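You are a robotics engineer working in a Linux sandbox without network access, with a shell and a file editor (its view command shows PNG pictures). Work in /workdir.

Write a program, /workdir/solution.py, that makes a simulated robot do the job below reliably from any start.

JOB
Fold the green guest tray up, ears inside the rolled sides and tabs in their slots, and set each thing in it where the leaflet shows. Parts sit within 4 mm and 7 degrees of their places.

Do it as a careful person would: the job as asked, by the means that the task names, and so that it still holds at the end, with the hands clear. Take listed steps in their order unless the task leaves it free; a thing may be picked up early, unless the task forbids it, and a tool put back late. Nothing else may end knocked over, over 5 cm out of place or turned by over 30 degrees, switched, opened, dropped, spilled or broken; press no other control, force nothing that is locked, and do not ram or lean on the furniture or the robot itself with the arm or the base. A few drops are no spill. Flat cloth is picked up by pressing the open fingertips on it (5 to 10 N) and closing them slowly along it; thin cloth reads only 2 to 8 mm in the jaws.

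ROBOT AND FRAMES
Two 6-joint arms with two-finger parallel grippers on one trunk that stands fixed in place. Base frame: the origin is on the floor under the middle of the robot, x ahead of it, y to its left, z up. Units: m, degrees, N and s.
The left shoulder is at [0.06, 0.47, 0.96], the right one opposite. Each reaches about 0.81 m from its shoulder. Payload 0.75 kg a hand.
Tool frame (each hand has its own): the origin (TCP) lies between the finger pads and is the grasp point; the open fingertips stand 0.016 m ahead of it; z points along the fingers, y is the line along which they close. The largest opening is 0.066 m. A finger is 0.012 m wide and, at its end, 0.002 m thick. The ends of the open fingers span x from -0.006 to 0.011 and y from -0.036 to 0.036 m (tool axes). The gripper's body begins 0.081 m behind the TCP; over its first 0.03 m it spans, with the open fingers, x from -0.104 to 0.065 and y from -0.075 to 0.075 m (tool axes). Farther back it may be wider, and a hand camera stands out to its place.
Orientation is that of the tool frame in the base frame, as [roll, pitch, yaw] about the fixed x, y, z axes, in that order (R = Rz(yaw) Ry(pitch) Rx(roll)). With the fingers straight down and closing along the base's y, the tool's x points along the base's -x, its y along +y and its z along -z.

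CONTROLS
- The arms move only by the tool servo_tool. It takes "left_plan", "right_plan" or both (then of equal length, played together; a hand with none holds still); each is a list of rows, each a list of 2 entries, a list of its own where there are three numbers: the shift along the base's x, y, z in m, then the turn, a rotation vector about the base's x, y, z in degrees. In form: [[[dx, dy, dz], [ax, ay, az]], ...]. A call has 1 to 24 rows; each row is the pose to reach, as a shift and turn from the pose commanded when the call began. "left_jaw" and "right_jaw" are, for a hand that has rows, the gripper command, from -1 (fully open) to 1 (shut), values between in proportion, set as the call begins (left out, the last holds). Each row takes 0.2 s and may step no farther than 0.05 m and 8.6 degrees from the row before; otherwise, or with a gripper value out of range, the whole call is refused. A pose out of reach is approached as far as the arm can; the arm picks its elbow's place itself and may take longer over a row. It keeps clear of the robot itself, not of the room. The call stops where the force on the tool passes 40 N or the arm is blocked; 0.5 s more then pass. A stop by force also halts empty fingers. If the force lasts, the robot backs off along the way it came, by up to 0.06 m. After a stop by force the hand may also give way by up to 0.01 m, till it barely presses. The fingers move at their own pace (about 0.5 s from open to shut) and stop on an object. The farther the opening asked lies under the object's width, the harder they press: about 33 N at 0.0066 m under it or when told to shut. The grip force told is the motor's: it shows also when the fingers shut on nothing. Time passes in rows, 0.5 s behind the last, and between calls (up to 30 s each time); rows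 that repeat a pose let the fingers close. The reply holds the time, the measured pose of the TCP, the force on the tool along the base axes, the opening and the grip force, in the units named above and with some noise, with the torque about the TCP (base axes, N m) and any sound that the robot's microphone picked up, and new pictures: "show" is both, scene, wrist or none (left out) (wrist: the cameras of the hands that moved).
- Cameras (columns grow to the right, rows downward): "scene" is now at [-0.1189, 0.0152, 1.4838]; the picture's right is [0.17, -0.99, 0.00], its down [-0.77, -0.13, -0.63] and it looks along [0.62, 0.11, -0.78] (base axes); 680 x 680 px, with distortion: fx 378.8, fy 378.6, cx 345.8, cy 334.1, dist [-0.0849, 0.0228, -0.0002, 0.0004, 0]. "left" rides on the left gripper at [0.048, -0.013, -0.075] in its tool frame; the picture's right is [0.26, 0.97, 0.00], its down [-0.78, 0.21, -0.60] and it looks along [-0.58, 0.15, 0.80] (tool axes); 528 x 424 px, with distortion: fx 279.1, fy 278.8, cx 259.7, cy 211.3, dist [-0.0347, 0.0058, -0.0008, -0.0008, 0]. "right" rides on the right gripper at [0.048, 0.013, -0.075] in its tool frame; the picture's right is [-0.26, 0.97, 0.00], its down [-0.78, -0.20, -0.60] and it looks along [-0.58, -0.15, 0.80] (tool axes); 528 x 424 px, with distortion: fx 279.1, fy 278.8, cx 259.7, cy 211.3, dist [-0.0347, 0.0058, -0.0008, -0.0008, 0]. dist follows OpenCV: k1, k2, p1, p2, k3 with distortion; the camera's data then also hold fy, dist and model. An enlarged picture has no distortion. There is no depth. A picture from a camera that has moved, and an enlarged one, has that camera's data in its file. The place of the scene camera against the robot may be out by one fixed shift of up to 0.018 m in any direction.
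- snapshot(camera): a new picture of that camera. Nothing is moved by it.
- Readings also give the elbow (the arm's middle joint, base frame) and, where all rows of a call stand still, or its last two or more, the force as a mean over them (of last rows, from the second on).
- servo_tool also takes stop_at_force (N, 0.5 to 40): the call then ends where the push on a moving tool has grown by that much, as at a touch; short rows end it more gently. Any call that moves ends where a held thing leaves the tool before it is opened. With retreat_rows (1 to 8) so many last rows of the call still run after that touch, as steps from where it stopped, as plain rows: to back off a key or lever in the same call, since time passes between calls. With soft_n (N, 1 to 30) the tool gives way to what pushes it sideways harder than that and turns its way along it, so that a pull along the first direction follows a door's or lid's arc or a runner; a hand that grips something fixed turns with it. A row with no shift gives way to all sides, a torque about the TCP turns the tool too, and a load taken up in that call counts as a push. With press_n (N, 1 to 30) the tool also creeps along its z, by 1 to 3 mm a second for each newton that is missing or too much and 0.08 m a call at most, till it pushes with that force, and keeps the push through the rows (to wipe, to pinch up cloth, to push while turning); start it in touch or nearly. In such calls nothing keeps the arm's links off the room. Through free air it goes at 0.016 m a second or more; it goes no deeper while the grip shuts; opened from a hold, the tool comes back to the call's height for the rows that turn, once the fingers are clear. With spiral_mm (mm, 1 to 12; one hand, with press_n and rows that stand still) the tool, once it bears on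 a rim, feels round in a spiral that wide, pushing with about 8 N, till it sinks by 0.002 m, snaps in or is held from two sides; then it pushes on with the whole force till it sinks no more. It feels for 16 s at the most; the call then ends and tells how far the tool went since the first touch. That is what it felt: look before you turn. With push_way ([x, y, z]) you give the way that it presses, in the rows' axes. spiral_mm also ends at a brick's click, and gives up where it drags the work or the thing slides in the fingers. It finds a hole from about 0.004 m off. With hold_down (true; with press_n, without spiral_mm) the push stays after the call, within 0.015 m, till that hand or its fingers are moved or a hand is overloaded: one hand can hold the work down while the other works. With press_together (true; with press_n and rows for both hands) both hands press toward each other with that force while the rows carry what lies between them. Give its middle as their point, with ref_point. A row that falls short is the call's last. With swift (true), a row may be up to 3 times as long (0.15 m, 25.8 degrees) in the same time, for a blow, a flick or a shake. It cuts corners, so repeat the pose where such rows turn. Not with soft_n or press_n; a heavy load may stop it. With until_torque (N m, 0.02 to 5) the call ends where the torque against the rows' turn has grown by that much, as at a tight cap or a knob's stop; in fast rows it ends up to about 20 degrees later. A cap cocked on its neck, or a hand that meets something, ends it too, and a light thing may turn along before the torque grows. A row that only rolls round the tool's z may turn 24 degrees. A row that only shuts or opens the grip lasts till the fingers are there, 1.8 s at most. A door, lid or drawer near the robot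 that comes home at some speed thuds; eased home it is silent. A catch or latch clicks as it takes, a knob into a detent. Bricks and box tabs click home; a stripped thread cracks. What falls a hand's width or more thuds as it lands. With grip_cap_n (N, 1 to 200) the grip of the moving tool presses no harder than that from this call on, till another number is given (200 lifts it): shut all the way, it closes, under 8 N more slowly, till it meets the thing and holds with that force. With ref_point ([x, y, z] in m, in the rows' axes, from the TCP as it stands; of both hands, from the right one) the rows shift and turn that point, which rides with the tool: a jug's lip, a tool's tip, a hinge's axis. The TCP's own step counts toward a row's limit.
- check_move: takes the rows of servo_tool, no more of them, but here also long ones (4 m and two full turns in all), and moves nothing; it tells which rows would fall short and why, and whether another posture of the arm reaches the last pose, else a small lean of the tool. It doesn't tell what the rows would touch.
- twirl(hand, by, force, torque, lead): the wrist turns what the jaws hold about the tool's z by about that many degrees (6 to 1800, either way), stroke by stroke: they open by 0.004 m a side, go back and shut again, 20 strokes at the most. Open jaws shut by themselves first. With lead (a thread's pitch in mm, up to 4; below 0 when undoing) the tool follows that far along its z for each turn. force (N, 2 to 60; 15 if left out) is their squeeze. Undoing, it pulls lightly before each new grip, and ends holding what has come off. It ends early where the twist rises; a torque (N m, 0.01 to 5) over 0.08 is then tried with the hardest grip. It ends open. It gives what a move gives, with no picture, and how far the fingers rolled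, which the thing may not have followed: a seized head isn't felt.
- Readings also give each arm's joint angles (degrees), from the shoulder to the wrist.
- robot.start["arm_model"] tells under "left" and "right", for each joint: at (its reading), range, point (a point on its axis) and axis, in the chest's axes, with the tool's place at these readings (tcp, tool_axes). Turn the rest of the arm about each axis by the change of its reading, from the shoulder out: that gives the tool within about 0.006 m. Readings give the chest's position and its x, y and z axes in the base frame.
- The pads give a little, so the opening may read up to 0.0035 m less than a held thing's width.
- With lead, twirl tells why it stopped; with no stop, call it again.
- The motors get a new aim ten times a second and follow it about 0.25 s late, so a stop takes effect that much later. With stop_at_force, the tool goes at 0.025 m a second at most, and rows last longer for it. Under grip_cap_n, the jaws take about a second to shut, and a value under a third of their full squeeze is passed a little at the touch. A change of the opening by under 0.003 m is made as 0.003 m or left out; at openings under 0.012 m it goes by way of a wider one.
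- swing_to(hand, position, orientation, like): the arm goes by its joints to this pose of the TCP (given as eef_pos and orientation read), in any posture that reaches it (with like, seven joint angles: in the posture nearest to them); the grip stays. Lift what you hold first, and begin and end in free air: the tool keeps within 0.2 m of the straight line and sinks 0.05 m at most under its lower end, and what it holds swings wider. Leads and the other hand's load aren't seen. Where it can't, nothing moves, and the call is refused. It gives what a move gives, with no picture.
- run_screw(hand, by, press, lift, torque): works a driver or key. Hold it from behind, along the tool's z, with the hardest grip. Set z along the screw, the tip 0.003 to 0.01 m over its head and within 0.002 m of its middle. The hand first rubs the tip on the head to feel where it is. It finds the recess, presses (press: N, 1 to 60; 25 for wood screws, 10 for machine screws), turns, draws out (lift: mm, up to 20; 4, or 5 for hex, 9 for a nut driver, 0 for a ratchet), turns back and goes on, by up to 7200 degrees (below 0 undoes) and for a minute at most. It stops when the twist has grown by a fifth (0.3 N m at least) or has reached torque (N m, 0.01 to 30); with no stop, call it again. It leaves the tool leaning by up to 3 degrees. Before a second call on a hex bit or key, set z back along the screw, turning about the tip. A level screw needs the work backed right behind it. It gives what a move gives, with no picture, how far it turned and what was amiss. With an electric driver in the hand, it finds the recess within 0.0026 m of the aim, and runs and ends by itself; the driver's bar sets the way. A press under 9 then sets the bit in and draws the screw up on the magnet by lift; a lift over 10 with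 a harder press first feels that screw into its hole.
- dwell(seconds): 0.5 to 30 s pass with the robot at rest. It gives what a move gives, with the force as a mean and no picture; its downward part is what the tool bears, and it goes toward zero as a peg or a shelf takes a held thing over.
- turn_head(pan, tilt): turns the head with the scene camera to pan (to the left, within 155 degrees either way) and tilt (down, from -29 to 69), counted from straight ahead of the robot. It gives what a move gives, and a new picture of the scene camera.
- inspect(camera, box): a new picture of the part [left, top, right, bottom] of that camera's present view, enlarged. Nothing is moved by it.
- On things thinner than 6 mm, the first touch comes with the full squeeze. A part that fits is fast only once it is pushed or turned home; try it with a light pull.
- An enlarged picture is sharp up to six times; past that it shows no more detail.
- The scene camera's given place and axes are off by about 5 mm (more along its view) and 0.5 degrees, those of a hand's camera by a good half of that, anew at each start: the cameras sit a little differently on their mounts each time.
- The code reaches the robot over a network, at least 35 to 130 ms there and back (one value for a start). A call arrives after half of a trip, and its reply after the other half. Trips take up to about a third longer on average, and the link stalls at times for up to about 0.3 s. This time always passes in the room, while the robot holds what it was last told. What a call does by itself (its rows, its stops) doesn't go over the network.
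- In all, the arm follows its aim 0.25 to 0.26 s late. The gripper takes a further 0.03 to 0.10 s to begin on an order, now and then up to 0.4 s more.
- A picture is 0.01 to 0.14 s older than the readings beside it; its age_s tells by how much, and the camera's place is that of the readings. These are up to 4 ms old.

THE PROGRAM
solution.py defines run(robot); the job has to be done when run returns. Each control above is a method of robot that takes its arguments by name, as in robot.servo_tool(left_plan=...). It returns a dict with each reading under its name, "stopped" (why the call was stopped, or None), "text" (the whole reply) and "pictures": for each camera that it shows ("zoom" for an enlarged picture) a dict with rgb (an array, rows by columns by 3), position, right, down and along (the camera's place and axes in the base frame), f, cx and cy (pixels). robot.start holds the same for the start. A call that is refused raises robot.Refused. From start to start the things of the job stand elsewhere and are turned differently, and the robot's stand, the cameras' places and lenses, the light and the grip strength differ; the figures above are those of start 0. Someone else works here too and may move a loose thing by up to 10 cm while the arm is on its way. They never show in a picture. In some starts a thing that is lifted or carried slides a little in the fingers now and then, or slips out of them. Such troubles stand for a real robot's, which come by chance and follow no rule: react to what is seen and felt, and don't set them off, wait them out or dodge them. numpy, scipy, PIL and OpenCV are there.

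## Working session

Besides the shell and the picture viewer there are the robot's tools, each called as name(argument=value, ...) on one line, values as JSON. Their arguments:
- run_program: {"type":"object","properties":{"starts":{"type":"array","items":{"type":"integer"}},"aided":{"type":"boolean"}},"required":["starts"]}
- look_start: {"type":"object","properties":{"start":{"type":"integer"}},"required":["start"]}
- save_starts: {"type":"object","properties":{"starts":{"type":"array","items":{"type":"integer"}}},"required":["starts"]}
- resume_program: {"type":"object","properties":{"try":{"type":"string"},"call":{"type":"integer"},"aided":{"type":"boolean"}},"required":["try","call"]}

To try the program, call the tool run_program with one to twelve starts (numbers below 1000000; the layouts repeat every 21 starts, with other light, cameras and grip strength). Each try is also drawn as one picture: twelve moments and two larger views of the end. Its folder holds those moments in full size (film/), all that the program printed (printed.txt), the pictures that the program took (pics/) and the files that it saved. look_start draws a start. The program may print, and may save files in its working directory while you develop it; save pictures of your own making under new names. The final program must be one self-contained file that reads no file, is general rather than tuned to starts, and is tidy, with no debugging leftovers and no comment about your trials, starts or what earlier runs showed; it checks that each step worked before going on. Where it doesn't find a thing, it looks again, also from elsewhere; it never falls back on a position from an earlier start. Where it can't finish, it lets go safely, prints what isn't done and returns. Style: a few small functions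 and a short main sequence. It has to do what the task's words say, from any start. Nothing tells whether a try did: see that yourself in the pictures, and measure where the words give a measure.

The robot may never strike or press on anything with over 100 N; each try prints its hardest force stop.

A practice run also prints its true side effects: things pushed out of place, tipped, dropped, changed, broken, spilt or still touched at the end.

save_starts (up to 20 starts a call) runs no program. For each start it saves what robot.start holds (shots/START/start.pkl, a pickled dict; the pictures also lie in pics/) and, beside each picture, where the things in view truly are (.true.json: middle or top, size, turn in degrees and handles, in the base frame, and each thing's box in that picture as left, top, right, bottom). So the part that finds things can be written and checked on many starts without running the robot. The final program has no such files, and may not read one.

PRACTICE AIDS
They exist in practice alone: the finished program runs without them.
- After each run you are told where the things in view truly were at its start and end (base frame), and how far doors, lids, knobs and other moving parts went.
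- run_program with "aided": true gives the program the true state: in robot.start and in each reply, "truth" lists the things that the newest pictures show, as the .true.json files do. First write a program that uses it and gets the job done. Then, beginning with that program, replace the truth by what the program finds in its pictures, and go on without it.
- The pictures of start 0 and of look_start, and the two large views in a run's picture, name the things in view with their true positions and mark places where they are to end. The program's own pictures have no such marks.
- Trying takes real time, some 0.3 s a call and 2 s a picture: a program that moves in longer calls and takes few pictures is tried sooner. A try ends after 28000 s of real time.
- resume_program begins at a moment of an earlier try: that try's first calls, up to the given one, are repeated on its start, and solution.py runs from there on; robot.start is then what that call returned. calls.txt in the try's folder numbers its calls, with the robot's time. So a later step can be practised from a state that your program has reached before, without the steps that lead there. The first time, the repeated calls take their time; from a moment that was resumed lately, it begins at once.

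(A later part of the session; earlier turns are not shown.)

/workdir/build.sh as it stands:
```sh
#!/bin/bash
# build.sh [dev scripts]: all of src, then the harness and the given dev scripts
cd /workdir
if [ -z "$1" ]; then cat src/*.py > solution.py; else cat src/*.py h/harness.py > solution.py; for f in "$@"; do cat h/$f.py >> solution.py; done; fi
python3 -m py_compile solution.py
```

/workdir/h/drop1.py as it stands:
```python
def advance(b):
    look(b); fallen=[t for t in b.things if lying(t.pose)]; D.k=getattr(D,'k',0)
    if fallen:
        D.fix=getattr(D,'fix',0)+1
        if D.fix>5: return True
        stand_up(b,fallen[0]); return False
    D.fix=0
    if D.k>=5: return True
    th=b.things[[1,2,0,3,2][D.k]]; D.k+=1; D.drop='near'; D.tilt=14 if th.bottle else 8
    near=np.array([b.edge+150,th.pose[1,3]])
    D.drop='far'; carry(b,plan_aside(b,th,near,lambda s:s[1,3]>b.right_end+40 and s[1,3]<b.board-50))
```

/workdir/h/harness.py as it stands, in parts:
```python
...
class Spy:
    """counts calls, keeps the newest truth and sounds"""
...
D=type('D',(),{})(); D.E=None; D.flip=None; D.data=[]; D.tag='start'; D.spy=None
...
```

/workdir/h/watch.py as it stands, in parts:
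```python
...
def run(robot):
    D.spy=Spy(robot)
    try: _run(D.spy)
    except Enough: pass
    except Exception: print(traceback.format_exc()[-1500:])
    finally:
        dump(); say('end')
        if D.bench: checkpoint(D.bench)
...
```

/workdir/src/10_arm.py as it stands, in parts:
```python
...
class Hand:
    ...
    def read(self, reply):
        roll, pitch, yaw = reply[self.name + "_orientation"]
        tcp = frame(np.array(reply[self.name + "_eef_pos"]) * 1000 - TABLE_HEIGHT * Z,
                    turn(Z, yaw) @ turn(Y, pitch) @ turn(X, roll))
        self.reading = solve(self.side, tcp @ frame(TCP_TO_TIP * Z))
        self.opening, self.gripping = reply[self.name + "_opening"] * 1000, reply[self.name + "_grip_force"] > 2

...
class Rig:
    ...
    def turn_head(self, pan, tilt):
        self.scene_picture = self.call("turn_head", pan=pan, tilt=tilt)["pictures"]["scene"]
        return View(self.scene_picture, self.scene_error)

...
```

```bash
cd /workdir && cat src/50_things.py src/55_room.py src/60_plan.py src/65_bench.py
```

```text
# ---------------------------------------------------------------- the things for the tray

COMPASS = np.array([[cos(angle), sin(angle)] for angle in range(0, 360, 9)])
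CAP_WIDTH, TIN_LABEL, TIN_LID = 20.0, 36.0, 41.0


@dataclass(eq=False)
class Thing:
    """A thing to put in: its size, its look and the place that the leaflet gives it in the tray."""
    name: str
    size: tuple                 # length, width, height
    hues: tuple                 # lowest and highest hue and least saturation; None for the tin
    place: tuple
    pose: np.ndarray = None     # middle of its foot, x along its length
    leeway: float = 2.1         # how far from its place it may be seen to stand

    @property
    def round(self):
        return self.size[0] == self.size[1]

    @property
    def bottle(self):
        return self.size[2] > WALL

    def turned_like(self, pose, other):
        """Of the poses that look the same as one, that which is turned most like another."""
        if lying(pose):
            return pose
        off = 0 if self.round else wrap(yaw_of(pose) - yaw_of(other), 180)
        return frame(pose[:3, 3], turn(Z, yaw_of(other) + off))

    def laid(self, pose):
        """Its pose when it lies with its middle over that of a pose and its top toward that pose's x."""
        return pose @ frame([-self.size[2] / 2, 0, self.size[0] / 2], turn(Y, 90))

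    def middle(self, pose):
        return apply(pose, self.size[2] / 2 * Z)

    def foot(self):
        """Points round its foot, in its own frame."""
        reach = np.abs(COMPASS).max(1, keepdims=True) if not self.round else 1
        return np.c_[COMPASS / reach * self.size[:2] / 2, np.zeros(len(COMPASS))]

    def parts(self):
        """Points that span each of its convex parts, in its own frame, from the bottom up."""
        def drum(width, *heights):
            return np.vstack([np.c_[width / 2 * COMPASS, [height] * len(COMPASS)] for height in heights])

        length, width, height = self.size
        if self.bottle:
            body = np.vstack([drum(width, 1, 50), drum(CAP_WIDTH, 56)])
            return [body, drum(CAP_WIDTH, 59, height), drum(CAP_WIDTH, height)]
        if self.round:
            return [drum(width - 1, height), drum(TIN_LABEL, height)]
        corners = np.array(list(product((-length / 2, length / 2), (-width / 2, width / 2), (0, height))))
        return [corners, corners[1::2]]


def leaflet_things():
    return [Thing("lip balm tin", (43, 43, 20), None, (26, -55)),
            Thing("hand lotion", (31, 31, 72), (15, 40, 0.45), (28, 0)),
            Thing("mouthwash", (31, 31, 72), (185, 220, 0.25), (28, 55)),
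            Thing("cotton pad box", (50, 42, 24), (-45, 6, 0.09), (-26, -42)),
            Thing("guest soap", (54, 38, 22), (39, 72, 0.3), (-26, 42))]


def coloured(view, lowest, highest, saturation):
    """Mask of a range of hues, with the light's own colour taken out."""
    smooth = cv2.GaussianBlur(view.rgb, (0, 0), 0.8)
    neutral = smooth[np.ptp(smooth, axis=2) < 0.25 * smooth.max(2) + 1]
    white = np.median(neutral[neutral.sum(1) >= np.percentile(neutral.sum(1), 60)], 0)
    hue, colourful, value = cv2.split(cv2.cvtColor(smooth / white, cv2.COLOR_RGB2HSV))
    return opened(((hue - lowest) % 360 < highest - lowest) & (colourful > saturation) & (value > 0.15), 3)


def hull_mask(view, points):
    return view.paint([points[cv2.convexHull(np.float32(view.project(points)), returnPoints=False).ravel()]])


def silhouette(view, thing):
    return hull_mask(view, apply(thing.pose, np.vstack([thing.foot(), thing.foot() + thing.size[2] * Z])))


def silhouettes(view, things):
    return np.any([view.paint([])] + [silhouette(view, thing) for thing in things], 0)


def grain(image, faint):
    """The direction of the edge at each pixel, as a vector at twice the angle; shorter off the edge or if faint."""
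    down, right = np.gradient(np.atleast_3d(cv2.GaussianBlur(np.float32(image), (0, 0), 1)), axis=(0, 1))
    doubled = ((right + 1j * down)**2).sum(2)
    doubled /= ndimage.maximum_filter(np.abs(doubled), 5) + faint**2
    return np.dstack([doubled.real, doubled.imag])


def align(view, thing, edges, patch, pose, reach):
    """Shift a pose till the thing's outlines lie on edges and take in a patch; and how well they do, up to 1."""
    middle = thing.middle(pose) if lying(pose) else apply(pose, thing.parts()[-1].mean(0))
    half, far = (int(length * view.scale(middle)) + 1 for length in (70, reach))
    corner = np.round(view.project(middle)) - half
    small = copy(view)
    small.centre, small.rgb = view.centre - corner, np.empty((2 * half, 2 * half))

    def overlap(image, template):
        window = cv2.warpAffine(np.float32(image), np.c_[np.eye(2), far - corner], (2 * (half + far),) * 2)
        return cv2.matchTemplate(window, np.float32(template), cv2.TM_CCORR)

    masks = np.dstack([hull_mask(small, apply(pose, part)) for part in thing.parts()[::-1]])
    masks = np.logical_or.accumulate(masks, 2)
    outlines = grain(masks, 0.1)
    weights = np.square(outlines).sum(2)
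    scores = overlap(edges, outlines) / np.maximum(overlap(edges.any(2), weights), 0.6 * weights.sum())
    if patch is not None:
        scores *= (overlap(patch, masks[..., -1]) / patch.sum())**2
    peaks = ndimage.label(scores >= scores.max() - 0.05)[0]
    peak = peaks == peaks.flat[scores.argmax()]
    shift = np.average(pixels_of(peak), 0, scores[peak] - scores.max() + 0.051) - far
    return scores.max(), frame(view.on_level(view.project(middle) + shift, middle[2]) - middle) @ pose


def colour_clues(view, thing, usable):
    """Patches of a thing's colour that are about its size, each with the place where it would stand."""
    for patch in blobs(coloured(view, *thing.hues) & usable, 100):
        pixels = pixels_of(patch)
        middle = view.on_level(pixels.mean(0), thing.parts()[0][:, 2].mean())
        if len(pixels) > 200 * view.scale(middle)**2 and np.ptp(pixels, axis=0).max() < 130 * view.scale(middle):
            yield middle * [1, 1, 0], patch


def label_clues(view, tin, blind, middle, spread):
    """Scores and places for the tin near a point.

    It mirrors what is round it, but its white label shows, also if it is tilted; in glare the whole lid is as light.
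    """
    xs, ys = np.arange(-spread - 23, spread + 23, 0.5) + middle[:2, None]
    light, hidden = (on_grid(view, image, xs, ys, middle[2] + tin.size[2]) for image in (view.rgb.min(2), blind))
    slopes = np.array(np.gradient(cv2.GaussianBlur(np.log(light + 10), (0, 0), 1.2)))
    slopes *= (hidden == 0) / (np.linalg.norm(slopes, axis=0) + 0.004)
    across, slant, scores = np.mgrid[-23:23.1:0.5, -23:23.1:0.5], unit(middle - view.eye)[:2, None, None], 0
    rises = (0, *across * 0.08, *across * -0.08)
    discs = [((across + slant * rise) / TIN_LABEL, 0.05 * np.any(rise)) for rise in rises]
    for offsets, doubt in discs + [(across / TIN_LID, 0)]:
        ring = np.float32(np.exp(-((2 * np.linalg.norm(offsets, axis=0) - 1) / 0.03)**2))
        inward = sum(cv2.matchTemplate(slope, np.float32(-2 * offset * ring), cv2.TM_CCORR)
                     for slope, offset in zip(slopes, offsets))
        seen = cv2.matchTemplate(np.float32(hidden == 0), ring, cv2.TM_CCORR)
        scores = np.maximum(scores, inward / np.maximum(seen, 0.6 * ring.sum()) - doubt)
    return [(scores[row, column]**2.5, np.array([xs[row + 46], ys[column + 46], middle[2]]))
            for row, column in np.argwhere((scores > 0.6) & (scores == ndimage.maximum_filter(scores, 40)))]


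def fit_outline(view, thing, blind, pose, patch=None):
    """Score and pose for a thing near a pose. In doubt, a box is taken to be turned as it last was."""
    def likelihood(fitted):
        score, pose = fitted
        known = thing.pose is not None and not thing.round
        return score + (0.04 * cos(2 * (yaw_of(pose) - yaw_of(thing.pose))) if known else 0)

    edges, best = grain(np.log(view.rgb + 10), 0.025) * ~blind[..., None], (0, pose)
    period = 360 if lying(pose) else 0 if thing.round else 180
    for reach, turns in ((22, np.arange(30) * period / 30), (6, range(-4, 5, 2)), (2, np.arange(-1.5, 1.6, 0.5))):
        poses = [swing(thing.middle(best[1]), Z, yaw) @ best[1] for yaw in (turns if period else [0])]
        best = max((align(view, thing, edges, patch, pose, reach) for pose in poses), key=likelihood)
    return best


# ---------------------------------------------------------------- the surroundings

def on_grid(view, image, xs, ys, height):
    """An image as it lies on a level plane, with a row for each x."""
    return view.sample(image.astype(np.float32), view.project(np.dstack(np.meshgrid(xs, ys, height, indexing="ij"))))


def table_edge(view, middle):
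    """The x at which the table's bright top ends in front."""
    xs, ys = middle[0] - np.arange(30, 280, 0.5), middle[1] + np.arange(-200, 200, 4)
    light = on_grid(view, view.rgb.mean(2), xs, ys, 0)
    bare = on_grid(view, grown(green(view), 3), xs, ys, 0) == 0
    fall = np.percentile((1 - light[8:] / (light[:-8] + 1)) * bare[8:] * bare[:-8], 60, axis=1)
    if fall.max() < 0.12:
        raise Setback("the table's edge does not show")
    first = np.argmax(fall > 0.12)
    peak = slice(max(first - 4, 0), first + 14)
    return np.average(xs[4:-4][peak], weights=np.maximum(fall[peak] - 0.08, 0)) + 1


def board_edge(view, middle, edge):
    """The y at which the wooden board of the next workplace begins."""
    ys = middle[1] + np.arange(150, 600, 1.0)
    wood = on_grid(view, coloured(view, 25, 48, 0.22), edge + np.arange(20, 240, 2.0), ys, 0).mean(0) > 0.7
    return ys[np.argmax(wood)] if wood.any() else ys[-1]


def leaflet_pose(view, tray):
    """Middle of the leaflet's foot, from its first and its last drawing, which are dark green."""
    drawings = grown(coloured(view, 95, 170, 0.23), 1) & ~grown(view.paint(tray.polygons()), 6)
    middles = sorted(((pixels.min(0) + pixels.max(0)) / 2 for pixels in map(pixels_of, blobs(drawings, 900))), key=sum)
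    if len(middles) < 2:
        raise Setback("the leaflet does not show")
    first, last = view.on_level(middles[0], 218), view.on_level(middles[-1], 43)
    way = first - last
    return flat_pose(*last[:2], np.degrees(np.arctan2(way[1], way[0])) - 83.1) @ frame([-14, 121, 0])


# ---------------------------------------------------------------- room for the hands

@dataclass
class Box:
    """Something to keep clear of: a box in a frame of its own, widened all round by a radius."""
    low: tuple
    high: tuple
    pose: np.ndarray = field(default_factory=frame)
    radius: float = 0.0

    def distance(self, points):
        local = apply(inverse(self.pose), points)
        x, y, z = np.maximum(self.low - local, local - self.high).T
        aside = np.hypot(np.maximum(x, 0), np.maximum(y, 0)) + np.minimum(np.maximum(x, y), 0) - self.radius
        return (np.hypot(np.maximum(aside, 0), np.maximum(z, 0)) + np.minimum(np.maximum(aside, z), 0)).min()


def hull(near, far, depths, spacing):
    """Points on a solid that has a rectangle (x, y, x, y) at each of two depths."""
    near, far = np.r_[near, depths[0]], np.r_[far, depths[1]]
    size = np.r_[np.maximum(near[2:4] - near[:2], far[2:4] - far[:2]), abs(depths[1] - depths[0])]
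    grid = np.array(list(product(*(np.linspace(0, 1, int(length / spacing) + 2) for length in size))))
    grid = grid[(grid % 1 == 0).any(1)]
    sections = near + grid[:, 2:] * (far - near)
    return np.c_[sections[:, :2] + grid[:, :2] * (sections[:, 2:4] - sections[:, :2]), sections[:, 4]]


FINGER = np.vstack([hull((-3, 0, 8, 2), (-28, 6, 28, 26), (0, -66), 7),
                    hull((-22, 7, 22, 27), (-22, 7, 22, 27), (-66, -86), 12)])
BODY = np.vstack([hull(section, section, depths, spacing) for section, depths, spacing in (
    ((-22, -76, 26, 76), (-86, -114), 10), ((26, -25, 65, 25), (-82, -106), 10),
    ((-122, -24, -66, 24), (-108, -156), 14), ((-66, -20, -20, 20), (-128, -148), 14),
    ((-44, -30, 26, 30), (-114, -246), 20))])
JOINT_LOW, JOINT_HIGH = np.array([-150, -20, 0, -160, 14, -162]), np.array([150, 79, 170, 160, 122, 162])
ENOUGH, SNUG, TOO_TIGHT = 8.0, 2.0, -8.0


def hand_points(step):
    finger = FINGER + step.jaws / 2 * Y
    return apply(step.pose, np.vstack([BODY, finger, finger * [1, -1, 1]]))


class OtherHand:
    """The hand that stands still, as something to keep clear of."""

    def __init__(self, step):
        self.points = cKDTree(hand_points(step))

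    def distance(self, points):
        return min(self.points.query(points, distance_upper_bound=30)[0].min(), 30) - 7


def margin(side, steps, obstacles, touchable):
    """The least room, in mm or degrees, to the arm's limits and the obstacles; fingers may meet the touchable."""
    least = ENOUGH
    for step in steps:
        joints = solve(side, step.pose)
        least = min(least, 602 - np.linalg.norm(shoulder_to_wrist(side, step.pose)),
                    *(joints - JOINT_LOW), *(JOINT_HIGH - joints))
    if least <= TOO_TIGHT:
        return least
    points = np.array([hand_points(step) for step in steps])
    whole, body = points.reshape(-1, 3), points[:, :len(BODY)].reshape(-1, 3)
    return min([least] + [box.distance(whole) for box in obstacles] + [box.distance(body) for box in touchable])


def roomiest(options, room, enough=ENOUGH):
    """The first option that leaves enough room, or else the one that leaves the most; and that room."""
    best = None, -np.inf
    for option in options:
        spare = room(option)
        if best[0] is None or spare > best[1]:
            best = option, spare
        if spare >= enough:
            break
    return best


# ---------------------------------------------------------------- the workplace

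@dataclass
class Move:
    room: float
    side: int
    steps: list


@dataclass
class Bench:
    """What is known of the workplace."""
    rig: Rig
    tray: Tray
    things: list
    edge: float                 # x of the table's front edge
    board: float                # y at which the next workplace begins
    leaflet: np.ndarray
    right_end: float            # y down to which the table is known to reach
    place: np.ndarray = None    # where the tray is folded
    missed: frozenset = frozenset()     # pairs of a hand and what its camera has just failed to see

    def fixtures(self):
        leaning = frame(axes=turn(Y, 21))
        return [Box((-400, -700, -200), (175, 700, 90)), Box((0, -210, 0), (150, 210, 320), self.leaflet @ leaning),
                Box((0, 55, 0), (5, 600, 340), frame([self.edge + 270, self.board, 0]) @ leaning),
                Box((self.edge + 8, self.board, -50), (self.edge + 400, self.board + 700, 10)),
                Box((self.edge + 90, self.board + 6, 0), (self.edge + 300, self.board + 700, 47)),
                Box((self.edge + 40, self.board + 18, 0), (self.edge + 400, self.board + 700, 35)),
                Box((self.edge + 395, -900, -50), (self.edge + 600, 900, 900))]

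    def obstacles(self, but=None, padding=0):
        return self.fixtures() + [box for thing in self.things if thing is not but for box in boxes_of(thing, padding)]

    def table(self):
        return Box((self.edge, -900, -50), (900, 900, 0))

    def on_table(self, point):
        """Whether a thing could stand at a point."""
        behind, along, _ = apply(inverse(self.leaflet), point)
        return 0 < point[0] - self.edge < 400 and point[1] < self.board + 10 and (behind < -5 or abs(along) > 215)

    def panels(self, padding):
        return [Box(panel.corners.min(0) - padding * Z, panel.corners.max(0) + padding * Z,
                    self.tray.pose @ self.tray.placed(name)) for name, panel in PANELS.items()]

    def sides(self):
        """Both sides, that on which the tray lies first."""
        return (LEFT, RIGHT) if self.tray.pose[1, 3] > 0 else (RIGHT, LEFT)

    def hand(self, side):
        return self.rig.hands[side == RIGHT]

    def choose(self, side, options, beside=()):
        """The move for one hand that has room. Moves are lists of steps in the tray's frame."""
        pose, touchable = self.tray.pose, self.panels(1) + [self.table()]
        obstacles = self.obstacles(padding=-TOO_TIGHT) + [OtherHand(step.moved(pose)) for step in beside]
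        steps, room = roomiest(options, lambda steps: margin(side, moved(steps, pose), obstacles, touchable), SNUG)
        return Move(room, side, steps)

    def choose_pair(self, holds, works, sides):
        """A hold for one hand and a move beside it for the other, which is on one of the sides."""
        def pairs():
            for side in sides:
                for steps in holds(-side):
                    hold = self.choose(-side, [steps])
                    yield hold, self.choose(side, works(side), steps[-1:]) if hold.room > TOO_TIGHT else hold

        pair, room = roomiest(pairs(), lambda pair: min(move.room for move in pair), SNUG)
        if room <= TOO_TIGHT:
            raise Setback("there is no room for the hands")
        return pair

    def make(self, move):
        """Go to the start of a move, check on the tray from there and make the move."""
        if move.room <= TOO_TIGHT:
            raise Setback("there is no room for the hand")
        self.rig.travel(self.hand(move.side), move.steps[0].moved(self.tray.pose))
        check_tray(self, self.hand(move.side))
        self.go(move.side, move.steps)

    def make_hold(self, hold):
        """Make a move that ends with the tray pressed down or with a long wall kept upright."""
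        self.make(hold)
        if hold.steps[-1].holding:
            self.tray.angles = self.tray.angles | {("wall", np.sign(hold.steps[-1].pose[0, 3])): 90}

    def make_pair(self, holds, works, sides):
        hold, work = self.choose_pair(holds, works, sides)
        self.make_hold(hold)
        self.make(work)
        self.go(hold.side, let_go(hold.steps[-1]))

    def go(self, side, steps):
        self.rig.follow(self.hand(side), moved(steps, self.tray.pose))


def boxes_of(thing, padding):
    length, width, height = thing.size
    if not thing.round:
        return [Box((-length / 2, -width / 2, 0), (length / 2, width / 2, height + padding), thing.pose, padding)]
    drums = [(width, 56), (CAP_WIDTH, height)] if thing.bottle else [(width, height)]
    return [Box(ZERO, (0, 0, top + padding), thing.pose, across / 2 + padding) for across, top in drums]
```

```bash
cd /workdir && cat src/66_look.py src/80_carry.py src/85_order.py
```

```text
# ---------------------------------------------------------------- looking

PLAIN, FAINT = 0.42, 0.3    # the least scores at which a thing counts as found, and as still there
MATCHING = 0.45             # the least share of the green borders that the tray has to account for
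HEAD_TILT = 52


def screened(view, tray, point):
    """Mask of the panels that may hide a thing standing at a point."""
    return grown(view.paint(tray.between(view.eye, point + 12 * Z)), 2)


def spot(bench, view, thing, others, laid):
    """How plainly a thing shows among others, upright or laid on its side, and its pose there."""
    blind, found = silhouettes(view, others) | ~view.contains(view.pixels, 2), [(0, thing.pose)]
    if thing.hues:
        x, y, _ = np.moveaxis(view.on_level(view.pixels), 2, 0)
        clues = colour_clues(view, thing, ~blind & (x > bench.edge - 5) & (y < bench.board))
    else:
        clues = [(point, None) for _, point in label_clues(view, thing, blind, view.on_level(view.middle), 260)]
    for point, patch in clues:
        if not bench.on_table(point):
            continue
        hidden, point = blind | screened(view, bench.tray, point), point + CARD * Z * bench.tray.holds(point)
        score, pose = fit_outline(view, thing, hidden, thing.laid(frame(point)) if laid else frame(point), patch)
        scores = [score] if thing.hues else [score for score, _ in label_clues(view, thing, hidden, point, 5)]
        found += [(score, pose) for score in scores]
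    return max(found, key=by_score)


def seek_tray(rig, tray, pan):
    """Find roughly where the tray lies, in the head's whole view and then in an enlarged one."""
    return roughly_place(rig.turn_head(pan, HEAD_TILT), tray) and roughly_place(rig.zoom(tray.pose[:3, 3], 640), tray)


def find_tray(bench):
    """Measure the tray where it should be; failing that, seek it anew, also with the head turned."""
    known = [thing for thing in bench.things if thing.pose is not None]
    bench.rig.turn_head(0, HEAD_TILT)
    for pan in (None, 0, 15, -15):
        tray = copy(bench.tray)
        if pan is not None and not seek_tray(bench.rig, tray, pan):
            continue
        if measure_tray(bench.rig.zoom(tray.pose[:3, 3], 330 if tray.finished else 480), tray, known) > MATCHING:
            bench.tray = tray
            return
    raise GiveUp("the tray cannot be made out")


def search_views(bench):
    """Lists of views in which to seek the things: from the head, and then from above with either hand."""
    rig, x = bench.rig, bench.edge + 170
    for ys in ((bench.board - 170, bench.right_end + 170), (bench.tray.pose[1, 3], bench.right_end - 50)):
        yield [rig.zoom(np.array([x, y, 0]), 430) for y in ys]
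    for hand, start in zip(rig.hands, (bench.board, bench.right_end)):
        for inward, back in product((60, 200), (-70, 40)):
            pose = frame([x + back, start - hand.side * inward, 170], pointing(25, 90 * hand.side, 180))
            rig.travel(hand, Step(within_reach(hand.side, pose), WIDEST))
            yield [rig.hand_view(hand)]
        rig.park(hand)


def find_things(bench):
    """Find all the things: the taller first as they hide parts of the others, and of the bottles the blue one."""
    found = []
    for views in search_views(bench):
        for thing, laid in product(sorted(reversed(bench.things), key=lambda thing: -thing.size[2]), (False, True)):
            if thing not in found and (thing.bottle or not laid):
                score, pose = max((spot(bench, view, thing, found, laid) for view in views), key=by_score)
                if score > PLAIN:
                    thing.pose = pose
                    found.append(thing)
        if len(found) == len(bench.things):
            return
    raise GiveUp("not to be found: " + ", ".join(thing.name for thing in bench.things if thing not in found))


def view_from_above(bench, point):
    """A hand's view of a point, as steep as the arms' reach allows."""
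    options = ((hand, backed(touching(point, pointing(lean, 150 * hand.side, azimuth), WIDEST, -12 * X), 160))
               for lean, azimuth, hand in product((0, 12, 24, 36), (90, -90, 135, -135, 180), bench.rig.hands))
    hand, step = roomiest(options, lambda option: margin(option[0].side, option[1:], bench.fixtures(), []))[0]
    bench.rig.travel(hand, step)
    view = bench.rig.hand_view(hand)
    bench.rig.park(hand)
    return view


def check_bottle(bench, bottle):
    """Tell from above whether a bottle stands or lies: to the head the one can look like the other."""
    view = view_from_above(bench, bottle.middle(bottle.pose))
    others = [other for other in bench.things if other.bottle and other is not bottle]
    score, pose = max((spot(bench, view, bottle, others, laid) for laid in (False, True)), key=by_score)
    if score > FAINT:
        bottle.pose = pose


def look(bench):
    """Take the hands out of the way and take stock."""
    bottles = {thing: thing.pose for thing in bench.things if thing.bottle}
    bench.rig.park_both()
    find_tray(bench)
    find_things(bench)
    bench.rig.park_both()
    for bottle, before in bottles.items():
        missed = any(name == bottle.name for _, name in bench.missed)
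        if missed or lying(before) or lying(bottle.pose) or apart(before, bottle.pose)[0] > 12:
            check_bottle(bench, bottle)


def confirm(bench, hand, name, seen):
    """What a hand's camera misses calls for a new look; if it misses that again, the head's camera is trusted."""
    bench.missed = bench.missed - {(hand, name)} if seen else bench.missed ^ {(hand, name)}
    if (hand, name) in bench.missed:
        raise Setback(f"the {name} is not where it was")
    return seen


def check_tray(bench, hand):
    """Correct the tray's pose by what a hand sees of it; returns the correction."""
    tray, before, view = copy(bench.tray), bench.tray.pose, bench.rig.hand_view(hand)
    sight = card_sight(view, tray, 30, gripper(view) | silhouettes(view, bench.things))
    seen = len(sight[1][0]) > 100 and fit_pose(tray, sight, (16, 11, 7, 4, 3, 2)) > MATCHING
    if confirm(bench, hand, "tray", seen and apart(tray.pose, before)[0] < 10):
        bench.tray = tray
    return bench.tray.pose @ inverse(before)


def check_thing(bench, hand, thing):
    """Correct a thing's pose by what a hand sees of it; returns the correction."""
    taller, before = [other for other in bench.things if other.size[2] > thing.size[2]], thing.pose
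    view = bench.rig.hand_view(hand)
    hidden = silhouettes(view, taller) | screened(view, bench.tray, before[:3, 3]) | grown(gripper(view), 2)
    score, pose = fit_outline(view, thing, hidden | ~view.contains(view.pixels, 2), before)
    thing.pose = thing.turned_like(pose, before) if score > FAINT else before
    if not confirm(bench, hand, thing.name, score > FAINT and in_place(thing.pose, before, 7, 8)):
        thing.pose = before
    return thing.pose @ inverse(before)


# ---------------------------------------------------------------- carrying things

HOVER = 90.0                # how high a thing is lifted
CROSSWISE = flat_pose(0, 0, 90)
TIGHT = -4.0                # the least room for the fingers, whose model is somewhat too large


def grips(thing):
    """Ways to hold a thing, in its own frame. The grips of one list leave it sitting alike in the hand."""
    length, width, _ = thing.size
    if lying(thing.pose):
        leans, height, depth = (50, 60, 40, 70, 90, 110, 130), 38, 5
    else:
        leans, height, depth = (0, 10, 20, 28, 35, 42), 43 if thing.bottle else 9, 0
    groups = [(length, range(0, 360, 15))] if thing.round else [(length, (90, 270)), (width, (0, 180))]
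    for lean, (jaws, azimuths) in product(dict.fromkeys(np.outer(leans, (1, -1)).flat), groups):
        yield [touching(height * Z, pointing(lean, azimuth, azimuth), jaws, (3, 0, -depth)) for azimuth in azimuths]


def from_the_top(alike, pose):
    """Those of the grips on a thing at a pose in which the hand points down and closes about level."""
    return [grip for grip in moved(alike, pose) if grip.pose[2, 2] < -0.2 and abs(grip.pose[2, 1]) < 0.3]


def taking(grip, play):
    """Steps that bring the hand down round a thing, with so much play between the fingers, and lift it."""
    around, shut = replace(grip, jaws=min(grip.jaws + play, WIDEST)), replace(grip, jaws=grip.jaws - 6, holding=True)
    return [raised(around, HOVER), raised(around, 32, exact=True), replace(around, pace=8, exact=True),
            shut, shut, raised(shut, 20, pace=8), raised(shut, HOVER)]


def setting(grip):
    """Steps that set a held thing down and leave it."""
    shut, loose = replace(grip, jaws=grip.jaws - 6, holding=True), replace(grip, jaws=grip.jaws + 8)
    return [raised(shut, HOVER), raised(shut, 48, exact=True), raised(shut, 6, pace=8, exact=True),
            replace(shut, pace=2, force=-0.5 * Z), loose, loose, raised(loose, 35, pace=7), raised(loose, HOVER)]


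@dataclass
class Carry:
    """A hand, its grips on a thing, those chosen to take it and to set it down, and the room that they leave."""
    room: float
    thing: Thing
    hand: Hand = None
    alike: list = None
    takes: list = None
    sets: list = None
    goal: np.ndarray = None


def room_among_things(bench, thing):
    """A function that tells how much room a hand has in steps at a thing."""
    obstacles, table = bench.obstacles(thing) + bench.panels(1), [bench.table()]
    return lambda hand, steps: margin(hand.side, steps[:3] + steps[-4:], obstacles, table)


def ways_to_take(bench, thing, pose):
    room = room_among_things(bench, thing)
    for alike, hand in product(grips(thing), bench.rig.hands):
        options = (taking(grip, play) for play in (24, 14, 10) for grip in from_the_top(alike, pose))
        takes, spare = roomiest(options, lambda steps: room(hand, steps))
        if spare >= (TIGHT if bench.tray.holds(pose[:3, 3]) else 0):
            yield Carry(spare, thing, hand, alike, takes)


def plan_carry(bench, thing, ways, goal):
    """The roomiest plan to bring a thing to a goal, from the ways to take it."""
    def plans():
        yield Carry(-np.inf, thing)
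        for way in ways:
            options = sorted(from_the_top(way.alike, goal), key=lambda grip: apart(grip.pose, way.takes[2].pose)[1])
            sets, spare = roomiest(map(setting, options), lambda steps: room(way.hand, steps))
            yield replace(way, room=min(way.room, spare), sets=sets, goal=goal)

    room = room_among_things(bench, thing)
    return roomiest(plans(), lambda plan: plan.room, 5)[0]


def carry(bench, plan):
    """Take a thing to its goal; if that goes amiss while it is held, put it back."""
    def held():
        return abs(hand.opening + 1 - plan.alike[0].jaws) < 4

    rig, hand, thing = bench.rig, plan.hand, plan.thing
    if plan.room < TIGHT:
        raise Setback(f"there is no way to move the {thing.name}")
    far = apart(thing.pose, plan.goal)[0] > 15
    rig.travel(hand, plan.takes[0])
    rig.follow(hand, plan.takes[1:2])
    correction = check_thing(bench, hand, thing)
    takes = moved(plan.takes, correction)
    rig.follow(hand, takes[1:])
    if not held():
        thing.pose = thing.pose @ CROSSWISE     # a box may have been seen the wrong way round
        raise Setback(f"the {thing.name} is not in the hand")
    try:
        rig.travel(hand, plan.sets[0])
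        if far:
            thing.pose = frame(HOVER * Z) @ plan.goal
            correction = check_tray(bench, hand) if bench.tray.holds(plan.goal[:3, 3]) else np.eye(4)
        rig.follow(hand, moved(plan.sets, correction))
        thing.pose = plan.goal
    except Setback:
        if held():
            sets = setting(replace(plan.alike[0], pose=takes[2].pose))
            rig.travel(hand, sets[0])
            rig.follow(hand, sets)
        raise


# ---------------------------------------------------------------- making room

def gap_to_blank(pose, points):
    return min(Box((-x, -y, -99), (x, y, 99), pose).distance(points) for x, y in ((98.2, 155.2), (56.4, 196)))


def route(bench, place):
    """The poses that the tray has yet to go through: flat, it first hangs its front wall over the table's edge."""
    yaw = yaw_of(bench.tray.pose)
    overhanging = flat_pose(bench.edge - OVERHANG + (HALF_WIDTH + WALL) * cos(yaw), place[1, 3], yaw)
    return [bench.tray.pose] + [overhanging] * int(bench.tray.angles["wall", FRONT] < STANDING) + [place]


def hindrance(bench, thing, pose, place):
    """How far a thing at a pose reaches into the room needed to bring the tray to a place and fold it there."""
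    foot, poses = apply(pose, thing.foot()), route(bench, place)
    lacking = [3 - gap_to_blank(blend(start, end, part), foot)
               for start, end in zip(poses, poses[1:]) for part in np.linspace(0, 1, 7)]
    lacking.append((58 if thing.bottle else 14) - gap_to_blank(place, foot))
    lacking.append(-Box((0, -170, -99), (170, 170, 99), place).distance(foot) * thing.bottle)
    return max(0, *lacking)


def folding_place(bench):
    """Where both hands reach the tray and little is in the way."""
    def cost(place):
        depths = {thing: hindrance(bench, thing, thing.pose, place) for thing in bench.things}
        return abs(place[1, 3]) / 4 + sum(30 + depth * (not thing.bottle) for thing, depth in depths.items() if depth)

    x = np.clip(385, bench.edge + 66, bench.edge + 112)
    ys = [y for y in range(-95, 96, 5) if y + 238 <= bench.board and np.hypot(*SHOULDER[:2] - [x, -abs(y)]) <= 640]
    return min((flat_pose(x, y, 0) for y in ys or [bench.board - 238]), key=cost)


def free_spots(bench, thing, near, posture):
    """Poses on the table, those near a point first, at which a thing would be clear of everything."""
    grid = product(np.arange(40, 350, 10) + bench.edge, np.arange(bench.right_end, bench.board, 10))
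    obstacles, points = bench.obstacles(thing) + bench.panels(1), np.vstack([thing.foot() + 10 * Z, *thing.parts()])
    for x, y in sorted(grid, key=lambda spot: np.linalg.norm(spot - near[:2])):
        pose = flat_pose(x, y, 0) @ posture
        if min(box.distance(apply(pose, points)) for box in obstacles) > 14:
            yield pose


def plan_aside(bench, thing, near, suits, posture=CROSSWISE):
    """A plan to carry a thing to a free spot that suits, or its nearest neighbour away if it cannot be taken."""
    ways, crowded = list(ways_to_take(bench, thing, thing.pose)), thing.pose
    neighbour = sorted(bench.things, key=lambda other: apart(other.pose, crowded)[0])[1]
    if not ways and apart(neighbour.pose, crowded)[0] < 140:
        thing, posture, suits = neighbour, CROSSWISE, lambda spot: apart(spot, crowded)[0] > 150
        ways = list(ways_to_take(bench, thing, thing.pose))
    spots = islice(filter(suits, free_spots(bench, thing, near, posture)), 40 * bool(ways))
    plans = (plan_carry(bench, thing, ways, spot) for spot in spots)
    enough = min(max((way.room for way in ways), default=0), 5)
    return roomiest(plans, lambda plan: plan.room, enough)[0] or Carry(-np.inf, thing)


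def stand_up(bench, bottle):
    """Stand a fallen bottle up; if no grip allows that, lay it down nearer, its cap toward the robot if it can be."""
    def suits(spot):
        return bench.right_end + 25 < spot[1, 3] and apart(spot, bottle.pose)[0] > 20

    near = np.array([bench.edge + 110, bottle.pose[1, 3]])
    postures = [CROSSWISE] + [bottle.laid(flat_pose(0, 0, yaw)) for yaw in (180, 90, -90, 0)]
    plans = (plan_aside(bench, bottle, near, suits, posture) for posture in postures)
    carry(bench, roomiest(plans, lambda plan: plan.room, 0)[0])


# ---------------------------------------------------------------- the job

MOST_STEPS, MOST_SETBACKS = 70, 20


def next_fold(tray):
    """The step of the folding that is due, with its arguments."""
    angles = tray.angles
    if angles["wall", FRONT] > STANDING and angles["wall", BACK] <= CREASED:
        return crease_back_wall,
    for face, least in ((FRONT, STANDING), (BACK, UPRIGHT), (FRONT, UPRIGHT)):
        if angles["wall", face] < least and max(angles["ear", face, LEFT], angles["ear", face, RIGHT]) < 20:
            return fold_wall, face
    sides = [side for side in (LEFT, RIGHT) if not tray.locked(side)]
    for side, face in product(sides, (FRONT, BACK)):
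        if angles["ear", face, side] < 70:
            return fold_ear, face, side
    for side in sides:
        if angles["outer", side] < 22:
            return crease_end, side
    return roll_end, sides[0]


def fold_further(bench):
    """Do one more thing toward a folded tray."""
    place = bench.place
    flat, goal = bench.tray.angles["wall", FRONT] < STANDING, route(bench, place)[1]
    x, y, _ = np.abs(goal - bench.tray.pose)[:3, 3]
    hindering = [thing for thing in bench.things if hindrance(bench, thing, thing.pose, place) > 4]
    if hindering:
        thing = max(hindering, key=lambda thing: thing.pose[0, 3])
        carry(bench, plan_aside(bench, thing, thing.pose[:3, 3], lambda spot: not hindrance(bench, thing, spot, place)))
    elif flat and (x > 4 or y > 12):
        slide(bench, goal)
    elif not flat and not in_place(bench.tray.pose, goal, 12, 5):
        shift(bench, goal)
    else:
        step, *arguments = next_fold(bench.tray)
        step(bench, *arguments)


def place_of(thing, tray):
    return tray.pose @ flat_pose(*np.multiply(thing.place, -tray.printed), 0, CARD) @ CROSSWISE


def misplaced(bench):
    places = {thing: place_of(thing, bench.tray) for thing in bench.things}
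    return [thing for thing, place in places.items()
            if not in_place(thing.turned_like(thing.pose, place), place, thing.leeway, 4)]


def set_in(bench, thing):
    """Bring a thing to its place in the tray, or first to a spot from where there is more room to do so."""
    def plan_from(pose):
        return plan_carry(bench, thing, ways_to_take(bench, thing, pose), goal)

    goal = place_of(thing, bench.tray)
    plan = plan_from(thing.pose)
    if plan.room < 1:
        detour = plan_aside(bench, thing, (thing.pose[:3, 3] + goal[:3, 3]) / 2, lambda spot: plan_from(spot).room > 3)
        plan = detour if detour.room > min(plan.room, 0) else plan
    carry(bench, plan)


def fill_further(bench):
    """Do one more thing toward a full tray. A thing that has been in its place, or adjusted, is given more leeway."""
    wrong = misplaced(bench)
    for thing in bench.things:
        if thing not in wrong or thing is wrong[0] and bench.tray.holds(thing.pose[:3, 3]):
            thing.leeway = min(thing.leeway + 0.3, 2.7)
    set_in(bench, wrong[0])


def survey(rig):
    """Calibrate on the flat blank and take stock of the workplace."""
    rig.park_both()
    tray = Tray(np.eye(4))
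    if not any(seek_tray(rig, tray, pan) for pan in (0, 30, -30)):
        raise Setback("the blank is not in view")
    rig.turn_head(0, HEAD_TILT)
    scene = rig.zoom(tray.pose[:3, 3], 480)
    if fit_pose(tray, card_sight(scene, tray, 40, gripper(scene)), (60, 40, 25, 15, 9, 6)) < MATCHING:
        raise Setback("what is in view is not the flat blank")
    calibrate(rig, tray, scene, {hand: photograph_blank(rig, tray, hand) for hand in rig.hands})
    middle = tray.pose[:3, 3]
    wide = rig.zoom(middle + 30 * X, 860)
    edge = table_edge(wide, middle)
    board, leaflet = board_edge(wide, middle, edge), leaflet_pose(wide, tray)
    bench = Bench(rig, tray, leaflet_things(), edge, board, leaflet, right_end=middle[1] - 300)
    rig.back = edge + 230
    find_things(bench)
    bench.right_end = min(thing.pose[1, 3] for thing in bench.things) - 8
    bench.place = folding_place(bench)
    return bench


def advance(bench):
    """Take stock and do the next thing that is due; True if nothing is left to do."""
    look(bench)
    fallen = [thing for thing in bench.things if lying(thing.pose)]
    if fallen:
        stand_up(bench, fallen[0])
    elif not bench.tray.finished:
        fold_further(bench)
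    elif misplaced(bench):
        fill_further(bench)
    else:
        return True
    return False


def persist(rig, step, attempts):
    """Repeat a step till it gives a result, letting go after each setback."""
    setbacks = 0
    for _ in range(attempts):
        try:
            result = step()
            if result:
                return result
        except (Setback, ValueError, rig.robot.Refused) as setback:
            print("Setback:", setback)
            rig.release()
            setbacks += 1
            if setbacks > MOST_SETBACKS:
                break
    raise GiveUp("the tries are used up")


def undone(bench):
    if not bench or not bench.tray.finished:
        return "folding and filling the tray"
    return "setting in " + ", ".join(thing.name for thing in misplaced(bench) or bench.things)


def run(robot):
    rig, bench = Rig(robot), None
    try:
        bench = persist(rig, lambda: survey(rig), 3)
        persist(rig, lambda: advance(bench), MOST_STEPS)
        print("The tray is folded and filled.")
    except Exception as reason:
        print(f"Not done: {undone(bench)} ({reason}).")
        with suppress(Setback, robot.Refused):
            rig.release()
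            rig.park_both()
```

```bash
cd /workdir && python3 - <<'E'
s=open('h/watch.py').read()
s=s.replace("""    D.spy=Spy(robot)
    try:""","""    D.spy=Spy(robot)
    if 'scene' not in (robot.start.get('pictures') or {}): D.spy.start=D.spy.turn_head(pan=0,tilt=52)
    try:""")
open('h/watch.py','w').write(s)
E
./build.sh watch drop drop1 quiet; sed -n 76,90p runs/074_start69/calls.txt | cut -c1-200; cat lg.sh
```

```text
76 172.2 s servo_tool
77 173.3 s servo_tool
78 174.3 s servo_tool
79 175.4 s servo_tool
80 178.3 s servo_tool
81 183.8 s servo_tool
82 188.0 s servo_tool
83 189.2 s turn_head
84 189.3 s inspect
85 191.7 s inspect
86 191.9 s inspect
87 197.1 s inspect
88 197.2 s inspect
89 200.9 s servo_tool
90 201.0 s snapshot
#!/bin/bash
# lg.sh RUN : condensed logs
for d in runs/$1_start*; do echo "== $d"; python3 - $d <<'P'
import sys,re
out=[]
for l in open(sys.argv[1]+'/log.txt'):
    l=l.rstrip(); m=re.match(r'(\d+)\|\d+ +(.*)',l); t=m.group(2) if m else l
    if t.startswith('look'):
        sh=re.search(r'sh \[([^\]]*)\]',t).group(1); sc=[float(x) for x in re.search(r'sc ((?:\d\.\d\d ?)+)',t).group(1).split()]
        if 'TRUE' in t or '[' in t.split('err')[-1] or ',' in sh or float(sh)<0.6 or min(sc)<0.47: out.append('\n  '+m.group(1)+' '+t+'\n')
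    elif t.startswith('SOUND'): out.append('*' if 'click' in t else '<'+t[6:40]+'>')
    elif t.startswith('>'): out.append(m.group(1)+t.replace('> ',':').replace('carry ','').replace('crease_','c').replace('fold_','').replace(' 90.0)',')').strip())
    elif t.startswith('thing check') and 'failed' not in t: pass
    elif t.startswith('tray check') and 'failed' not in t:
        if float(t.split()[2])<0.6: out.append('<'+t+'>')
    elif t.startswith('room'): pass
    else: out.append('<'+t+'>')
print(' '.join(out))
P
done
```

resume_program(try="074_start69", call=82, aided=true)

```text
start 69: the program ran to its end; ended at 698 s after 207 calls; force stops 0; side effects: none; picture: runs/076_start69/film.png
truly, at the start (base frame, m): green guest tray middle [0.401, -0.031, 0.741], turned -100.0 degrees; mouthwash middle [0.418, -0.287, 0.776], turned 80.0 degrees; hand lotion middle [0.544, 0.204, 0.776], turned 80.0 degrees; guest soap middle [0.332, 0.22, 0.751], turned -89.0 degrees; cotton pad box middle [0.313, -0.269, 0.752], turned 47.0 degrees; lip balm tin middle [0.272, 0.233, 0.75], turned 176.0 degrees; green guest tray left front ear middle [0.348, 0.107, 0.741], turned to -0.0 degrees (shut 90.0, open 0.0); green guest tray right inner wall middle [0.372, -0.202, 0.741], turned to -0.0 degrees (shut 90.0, open 0.0); green guest tray front wall middle [0.325, -0.018, 0.741], turned to -0.0 degrees (shut 90.0, open 0.0); green guest tray right wall top middle [0.376, -0.179, 0.741], turned to -0.0 degrees (shut 90.0, open 0.0); green guest tray right outer wall middle [0.379, -0.156, 0.741], turned to 0.0 degrees (shut 90.0, open 0.0); green guest tray right front ear middle [0.305, -0.144, 0.741], turned to 0.0 degrees (shut 90.0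, open 0.0); green guest tray left outer wall middle [0.423, 0.094, 0.741], turned to 0.0 degrees (shut 90.0, open 0.0); green guest tray right back ear middle [0.454, -0.17, 0.741], turned to 0.0 degrees (shut 90.0, open 0.0); green guest tray left wall top middle [0.427, 0.117, 0.741], turned to -0.0 degrees (shut 90.0, open 0.0); green guest tray left inner wall middle [0.43, 0.139, 0.741], turned to -0.0 degrees (shut 90.0, open 0.0)
truly, at the end (base frame, m): green guest tray middle [0.401, -0.031, 0.741], turned -100.0 degrees; mouthwash middle [0.374, -0.265, 0.776], turned 117.0 degrees; hand lotion middle [0.401, 0.198, 0.776], turned 81.0 degrees; guest soap middle [0.332, 0.22, 0.751], turned -89.0 degrees; cotton pad box middle [0.459, -0.251, 0.752], turned -79.0 degrees; lip balm tin middle [0.451, 0.217, 0.75], turned 176.0 degrees; large flush button middle [0.322, 0.465, 0.761], turned -90.0 degrees; small flush button middle [0.322, 0.392, 0.761], turned -90.0 degrees; cover plate middle [0.446, 0.381, 0.767], turned -90.0 degrees; small trim ring middle [0.322, 0.319, 0.754], turned -90.0 degrees; back plate middle [0.422, 0.615, 0.769], turned -90.0 degrees; flush plate leaflet middle [0.584, 0.545, 0.897], turned -90.0 degrees; flush plate board middle [0.452, 0.605, 0.749], turned -90.0 degrees; green guest tray right inner wall middle [0.372, -0.202, 0.741], turned to -0.0 degrees (shut 90.0, open 0.0); green guest tray right wall top middle [0.376, -0.179, 0.741], turned to -0.0 degrees (shut 90.0, open 0.0); green guest tray right outer wall middle [0.379, -0.156, 0.741], turned to 0.0 degrees (shut 90.0, open 0.0)
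truly, parts that move: green guest tray left front ear turns from 90 (shut) to 0 (open) degrees: -0 at the start, -0 to -0 on the way, -0 at the end; green guest tray right inner wall turns from 90 (shut) to 0 (open) degrees: -0 at the start, -0 to -0 on the way, -0 at the end; green guest tray front wall turns from 90 (shut) to 0 (open) degrees: -0 at the start, -0 to -0 on the way, -0 at the end; green guest tray right wall top turns from 90 (shut) to 0 (open) degrees: -0 at the start, -0 to -0 on the way, -0 at the end; green guest tray right outer wall turns from 90 (shut) to 0 (open) degrees: 0 at the start, 0 to 0 on the way, 0 at the end; green guest tray right front ear turns from 90 (shut) to 0 (open) degrees: 0 at the start, 0 to 0 on the way, 0 at the end; green guest tray left outer wall turns from 90 (shut) to 0 (open) degrees: 0 at the start, 0 to 0 on the way, 0 at the end; green guest tray right back ear turns from 90 (shut) to 0 (open) degrees: 0 at the start, 0 to 0 on the way, 0 at the end
```

```bash
cd /workdir && cat runs/076_start69/log.txt | cut -c1-260
```

```text
59|288 edge 254 board 275 right -305 place (366.0 -25.0 0.0) leaflet (540.9 -44.7 -0.1)
68|341   above 0.54 head True hand True tilt 90 err 
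68|341   look (404.9 -33.3 -9.9) sh [0.93] sc 0.54 0 0 0 0 0 0 0 0 0 0 0 0 p1 12s err (0.0 0.0 -0.0) [mouthwash off [16.1 29.9 36.5] tilt 90] mouthwash lying [-0.5 -0.9  0. ]
68|341 > carry mouthwash (384.0 -275.3 90.0) r8 r
74|357   thing check 0.58 right corr [ 0.4 -0.6] err [16.5 29.3]
95|400   look (404.9 -33.3 -9.9) sh [0.93] sc 0.57 0.58 0.63 0.74 0.67 0 0 0 0 0 0 0 0 0 0 0 0 p1 10s err (0.0 0.0 -0.0)
95|400 > carry hand lotion (404.0 204.7 90.0) r8 l
104|429   thing check 0.39 left corr [0.3 0.4] err [ 0.9 -0.8]
Setback: test drop
122|473   above 0.55 head False hand False tilt 0 err [ 0.4 -0.4  0. ]
122|473   look (404.9 -33.3 -9.9) sh [0.93] sc 0.55 0 0 0 0 0 0 0 0 0 0 0 0 p1 11s err (0.0 0.0 -0.0)
122|473 > carry mouthwash (444.0 -255.3 90.0) r8 r
127|489   thing check 0.63 right corr [-0.4 -0.4] err [-2.   0.4]
131|498 STOP stopped in row 9 (right hand): the held thing left the tool;
Setback: stopped in row 9 (right hand): the held thing left the tool; the commanded pose is now the measured one
137|509   look (404.9 -33.3 -9.9) sh [0.93] sc 0.53 0.54 0.63 0.74 0.66 0 0 0 0 0 0 0 0 0 0 0 0 p1 10s err (0.0 0.0 -0.0)
137|509 > carry lip balm tin (454.0 214.7 90.0) r8 l
144|544   thing check 0.53 left corr [2.  1.3] err [1.7 0.5]
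Setback: test drop
159|574   look (404.9 -33.3 -9.9) sh [0.93] sc 0.55 0.51 0.61 0.75 0.84 0 0 0 0 0 0 0 0 0 0 0 0 p1 9s err (0.0 0.0 -0.0)
159|574 > carry cotton pad box (464.0 -255.3 90.0) r8 r
166|596   thing check 0.57 right corr [ 0.4 -0.2] err [-0.8  1. ]
Setback: test drop
187|642   look (404.9 -33.3 -9.9) sh [0.93] sc 0.56 0.45 0.65 0.76 0.84 0 0 0 0 0 0 0 0 0 0 0 0 p1 10s err (0.0 0.0 0.0)
187|642 > carry mouthwash (374.0 -255.3 90.0) r8 r
192|668   thing check 0.70 right corr [-0.7 -0.2] err [-1.9  0.6]
Setback: test drop
207|694   look (404.9 -33.3 -9.9) sh [0.93] sc 0.56 0.47 0.65 0.72 0.83 0 0 0 0 0 0 0 0 0 0 0 0 p1 10s err (0.0 0.0 -0.0)
The tray is folded and filled.
207|694 end
```

View /workdir/runs/076_start69/film.png

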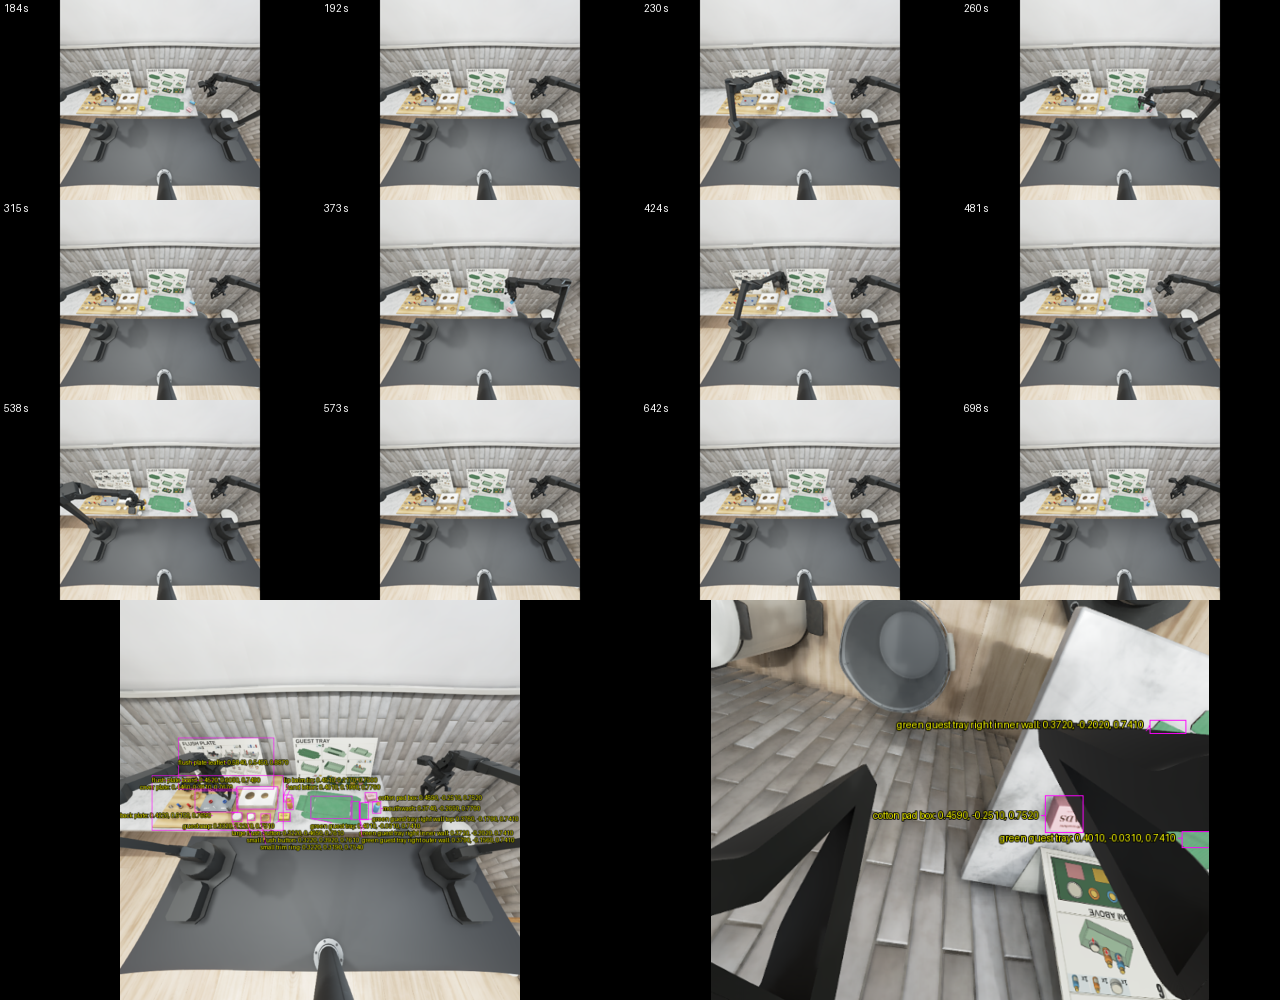

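```bash
cd /workdir && sed -i 's/D.tilt=14 if th.bottle else 8/D.tilt=30 if th.bottle else 12/; s/b.things\[\[1,2,0,3,2\]\[D.k\]\]/b.things[[1,2,1,2,4][D.k]]/' h/drop1.py && ./build.sh watch drop drop1 quiet
```

```text
(no output)
```

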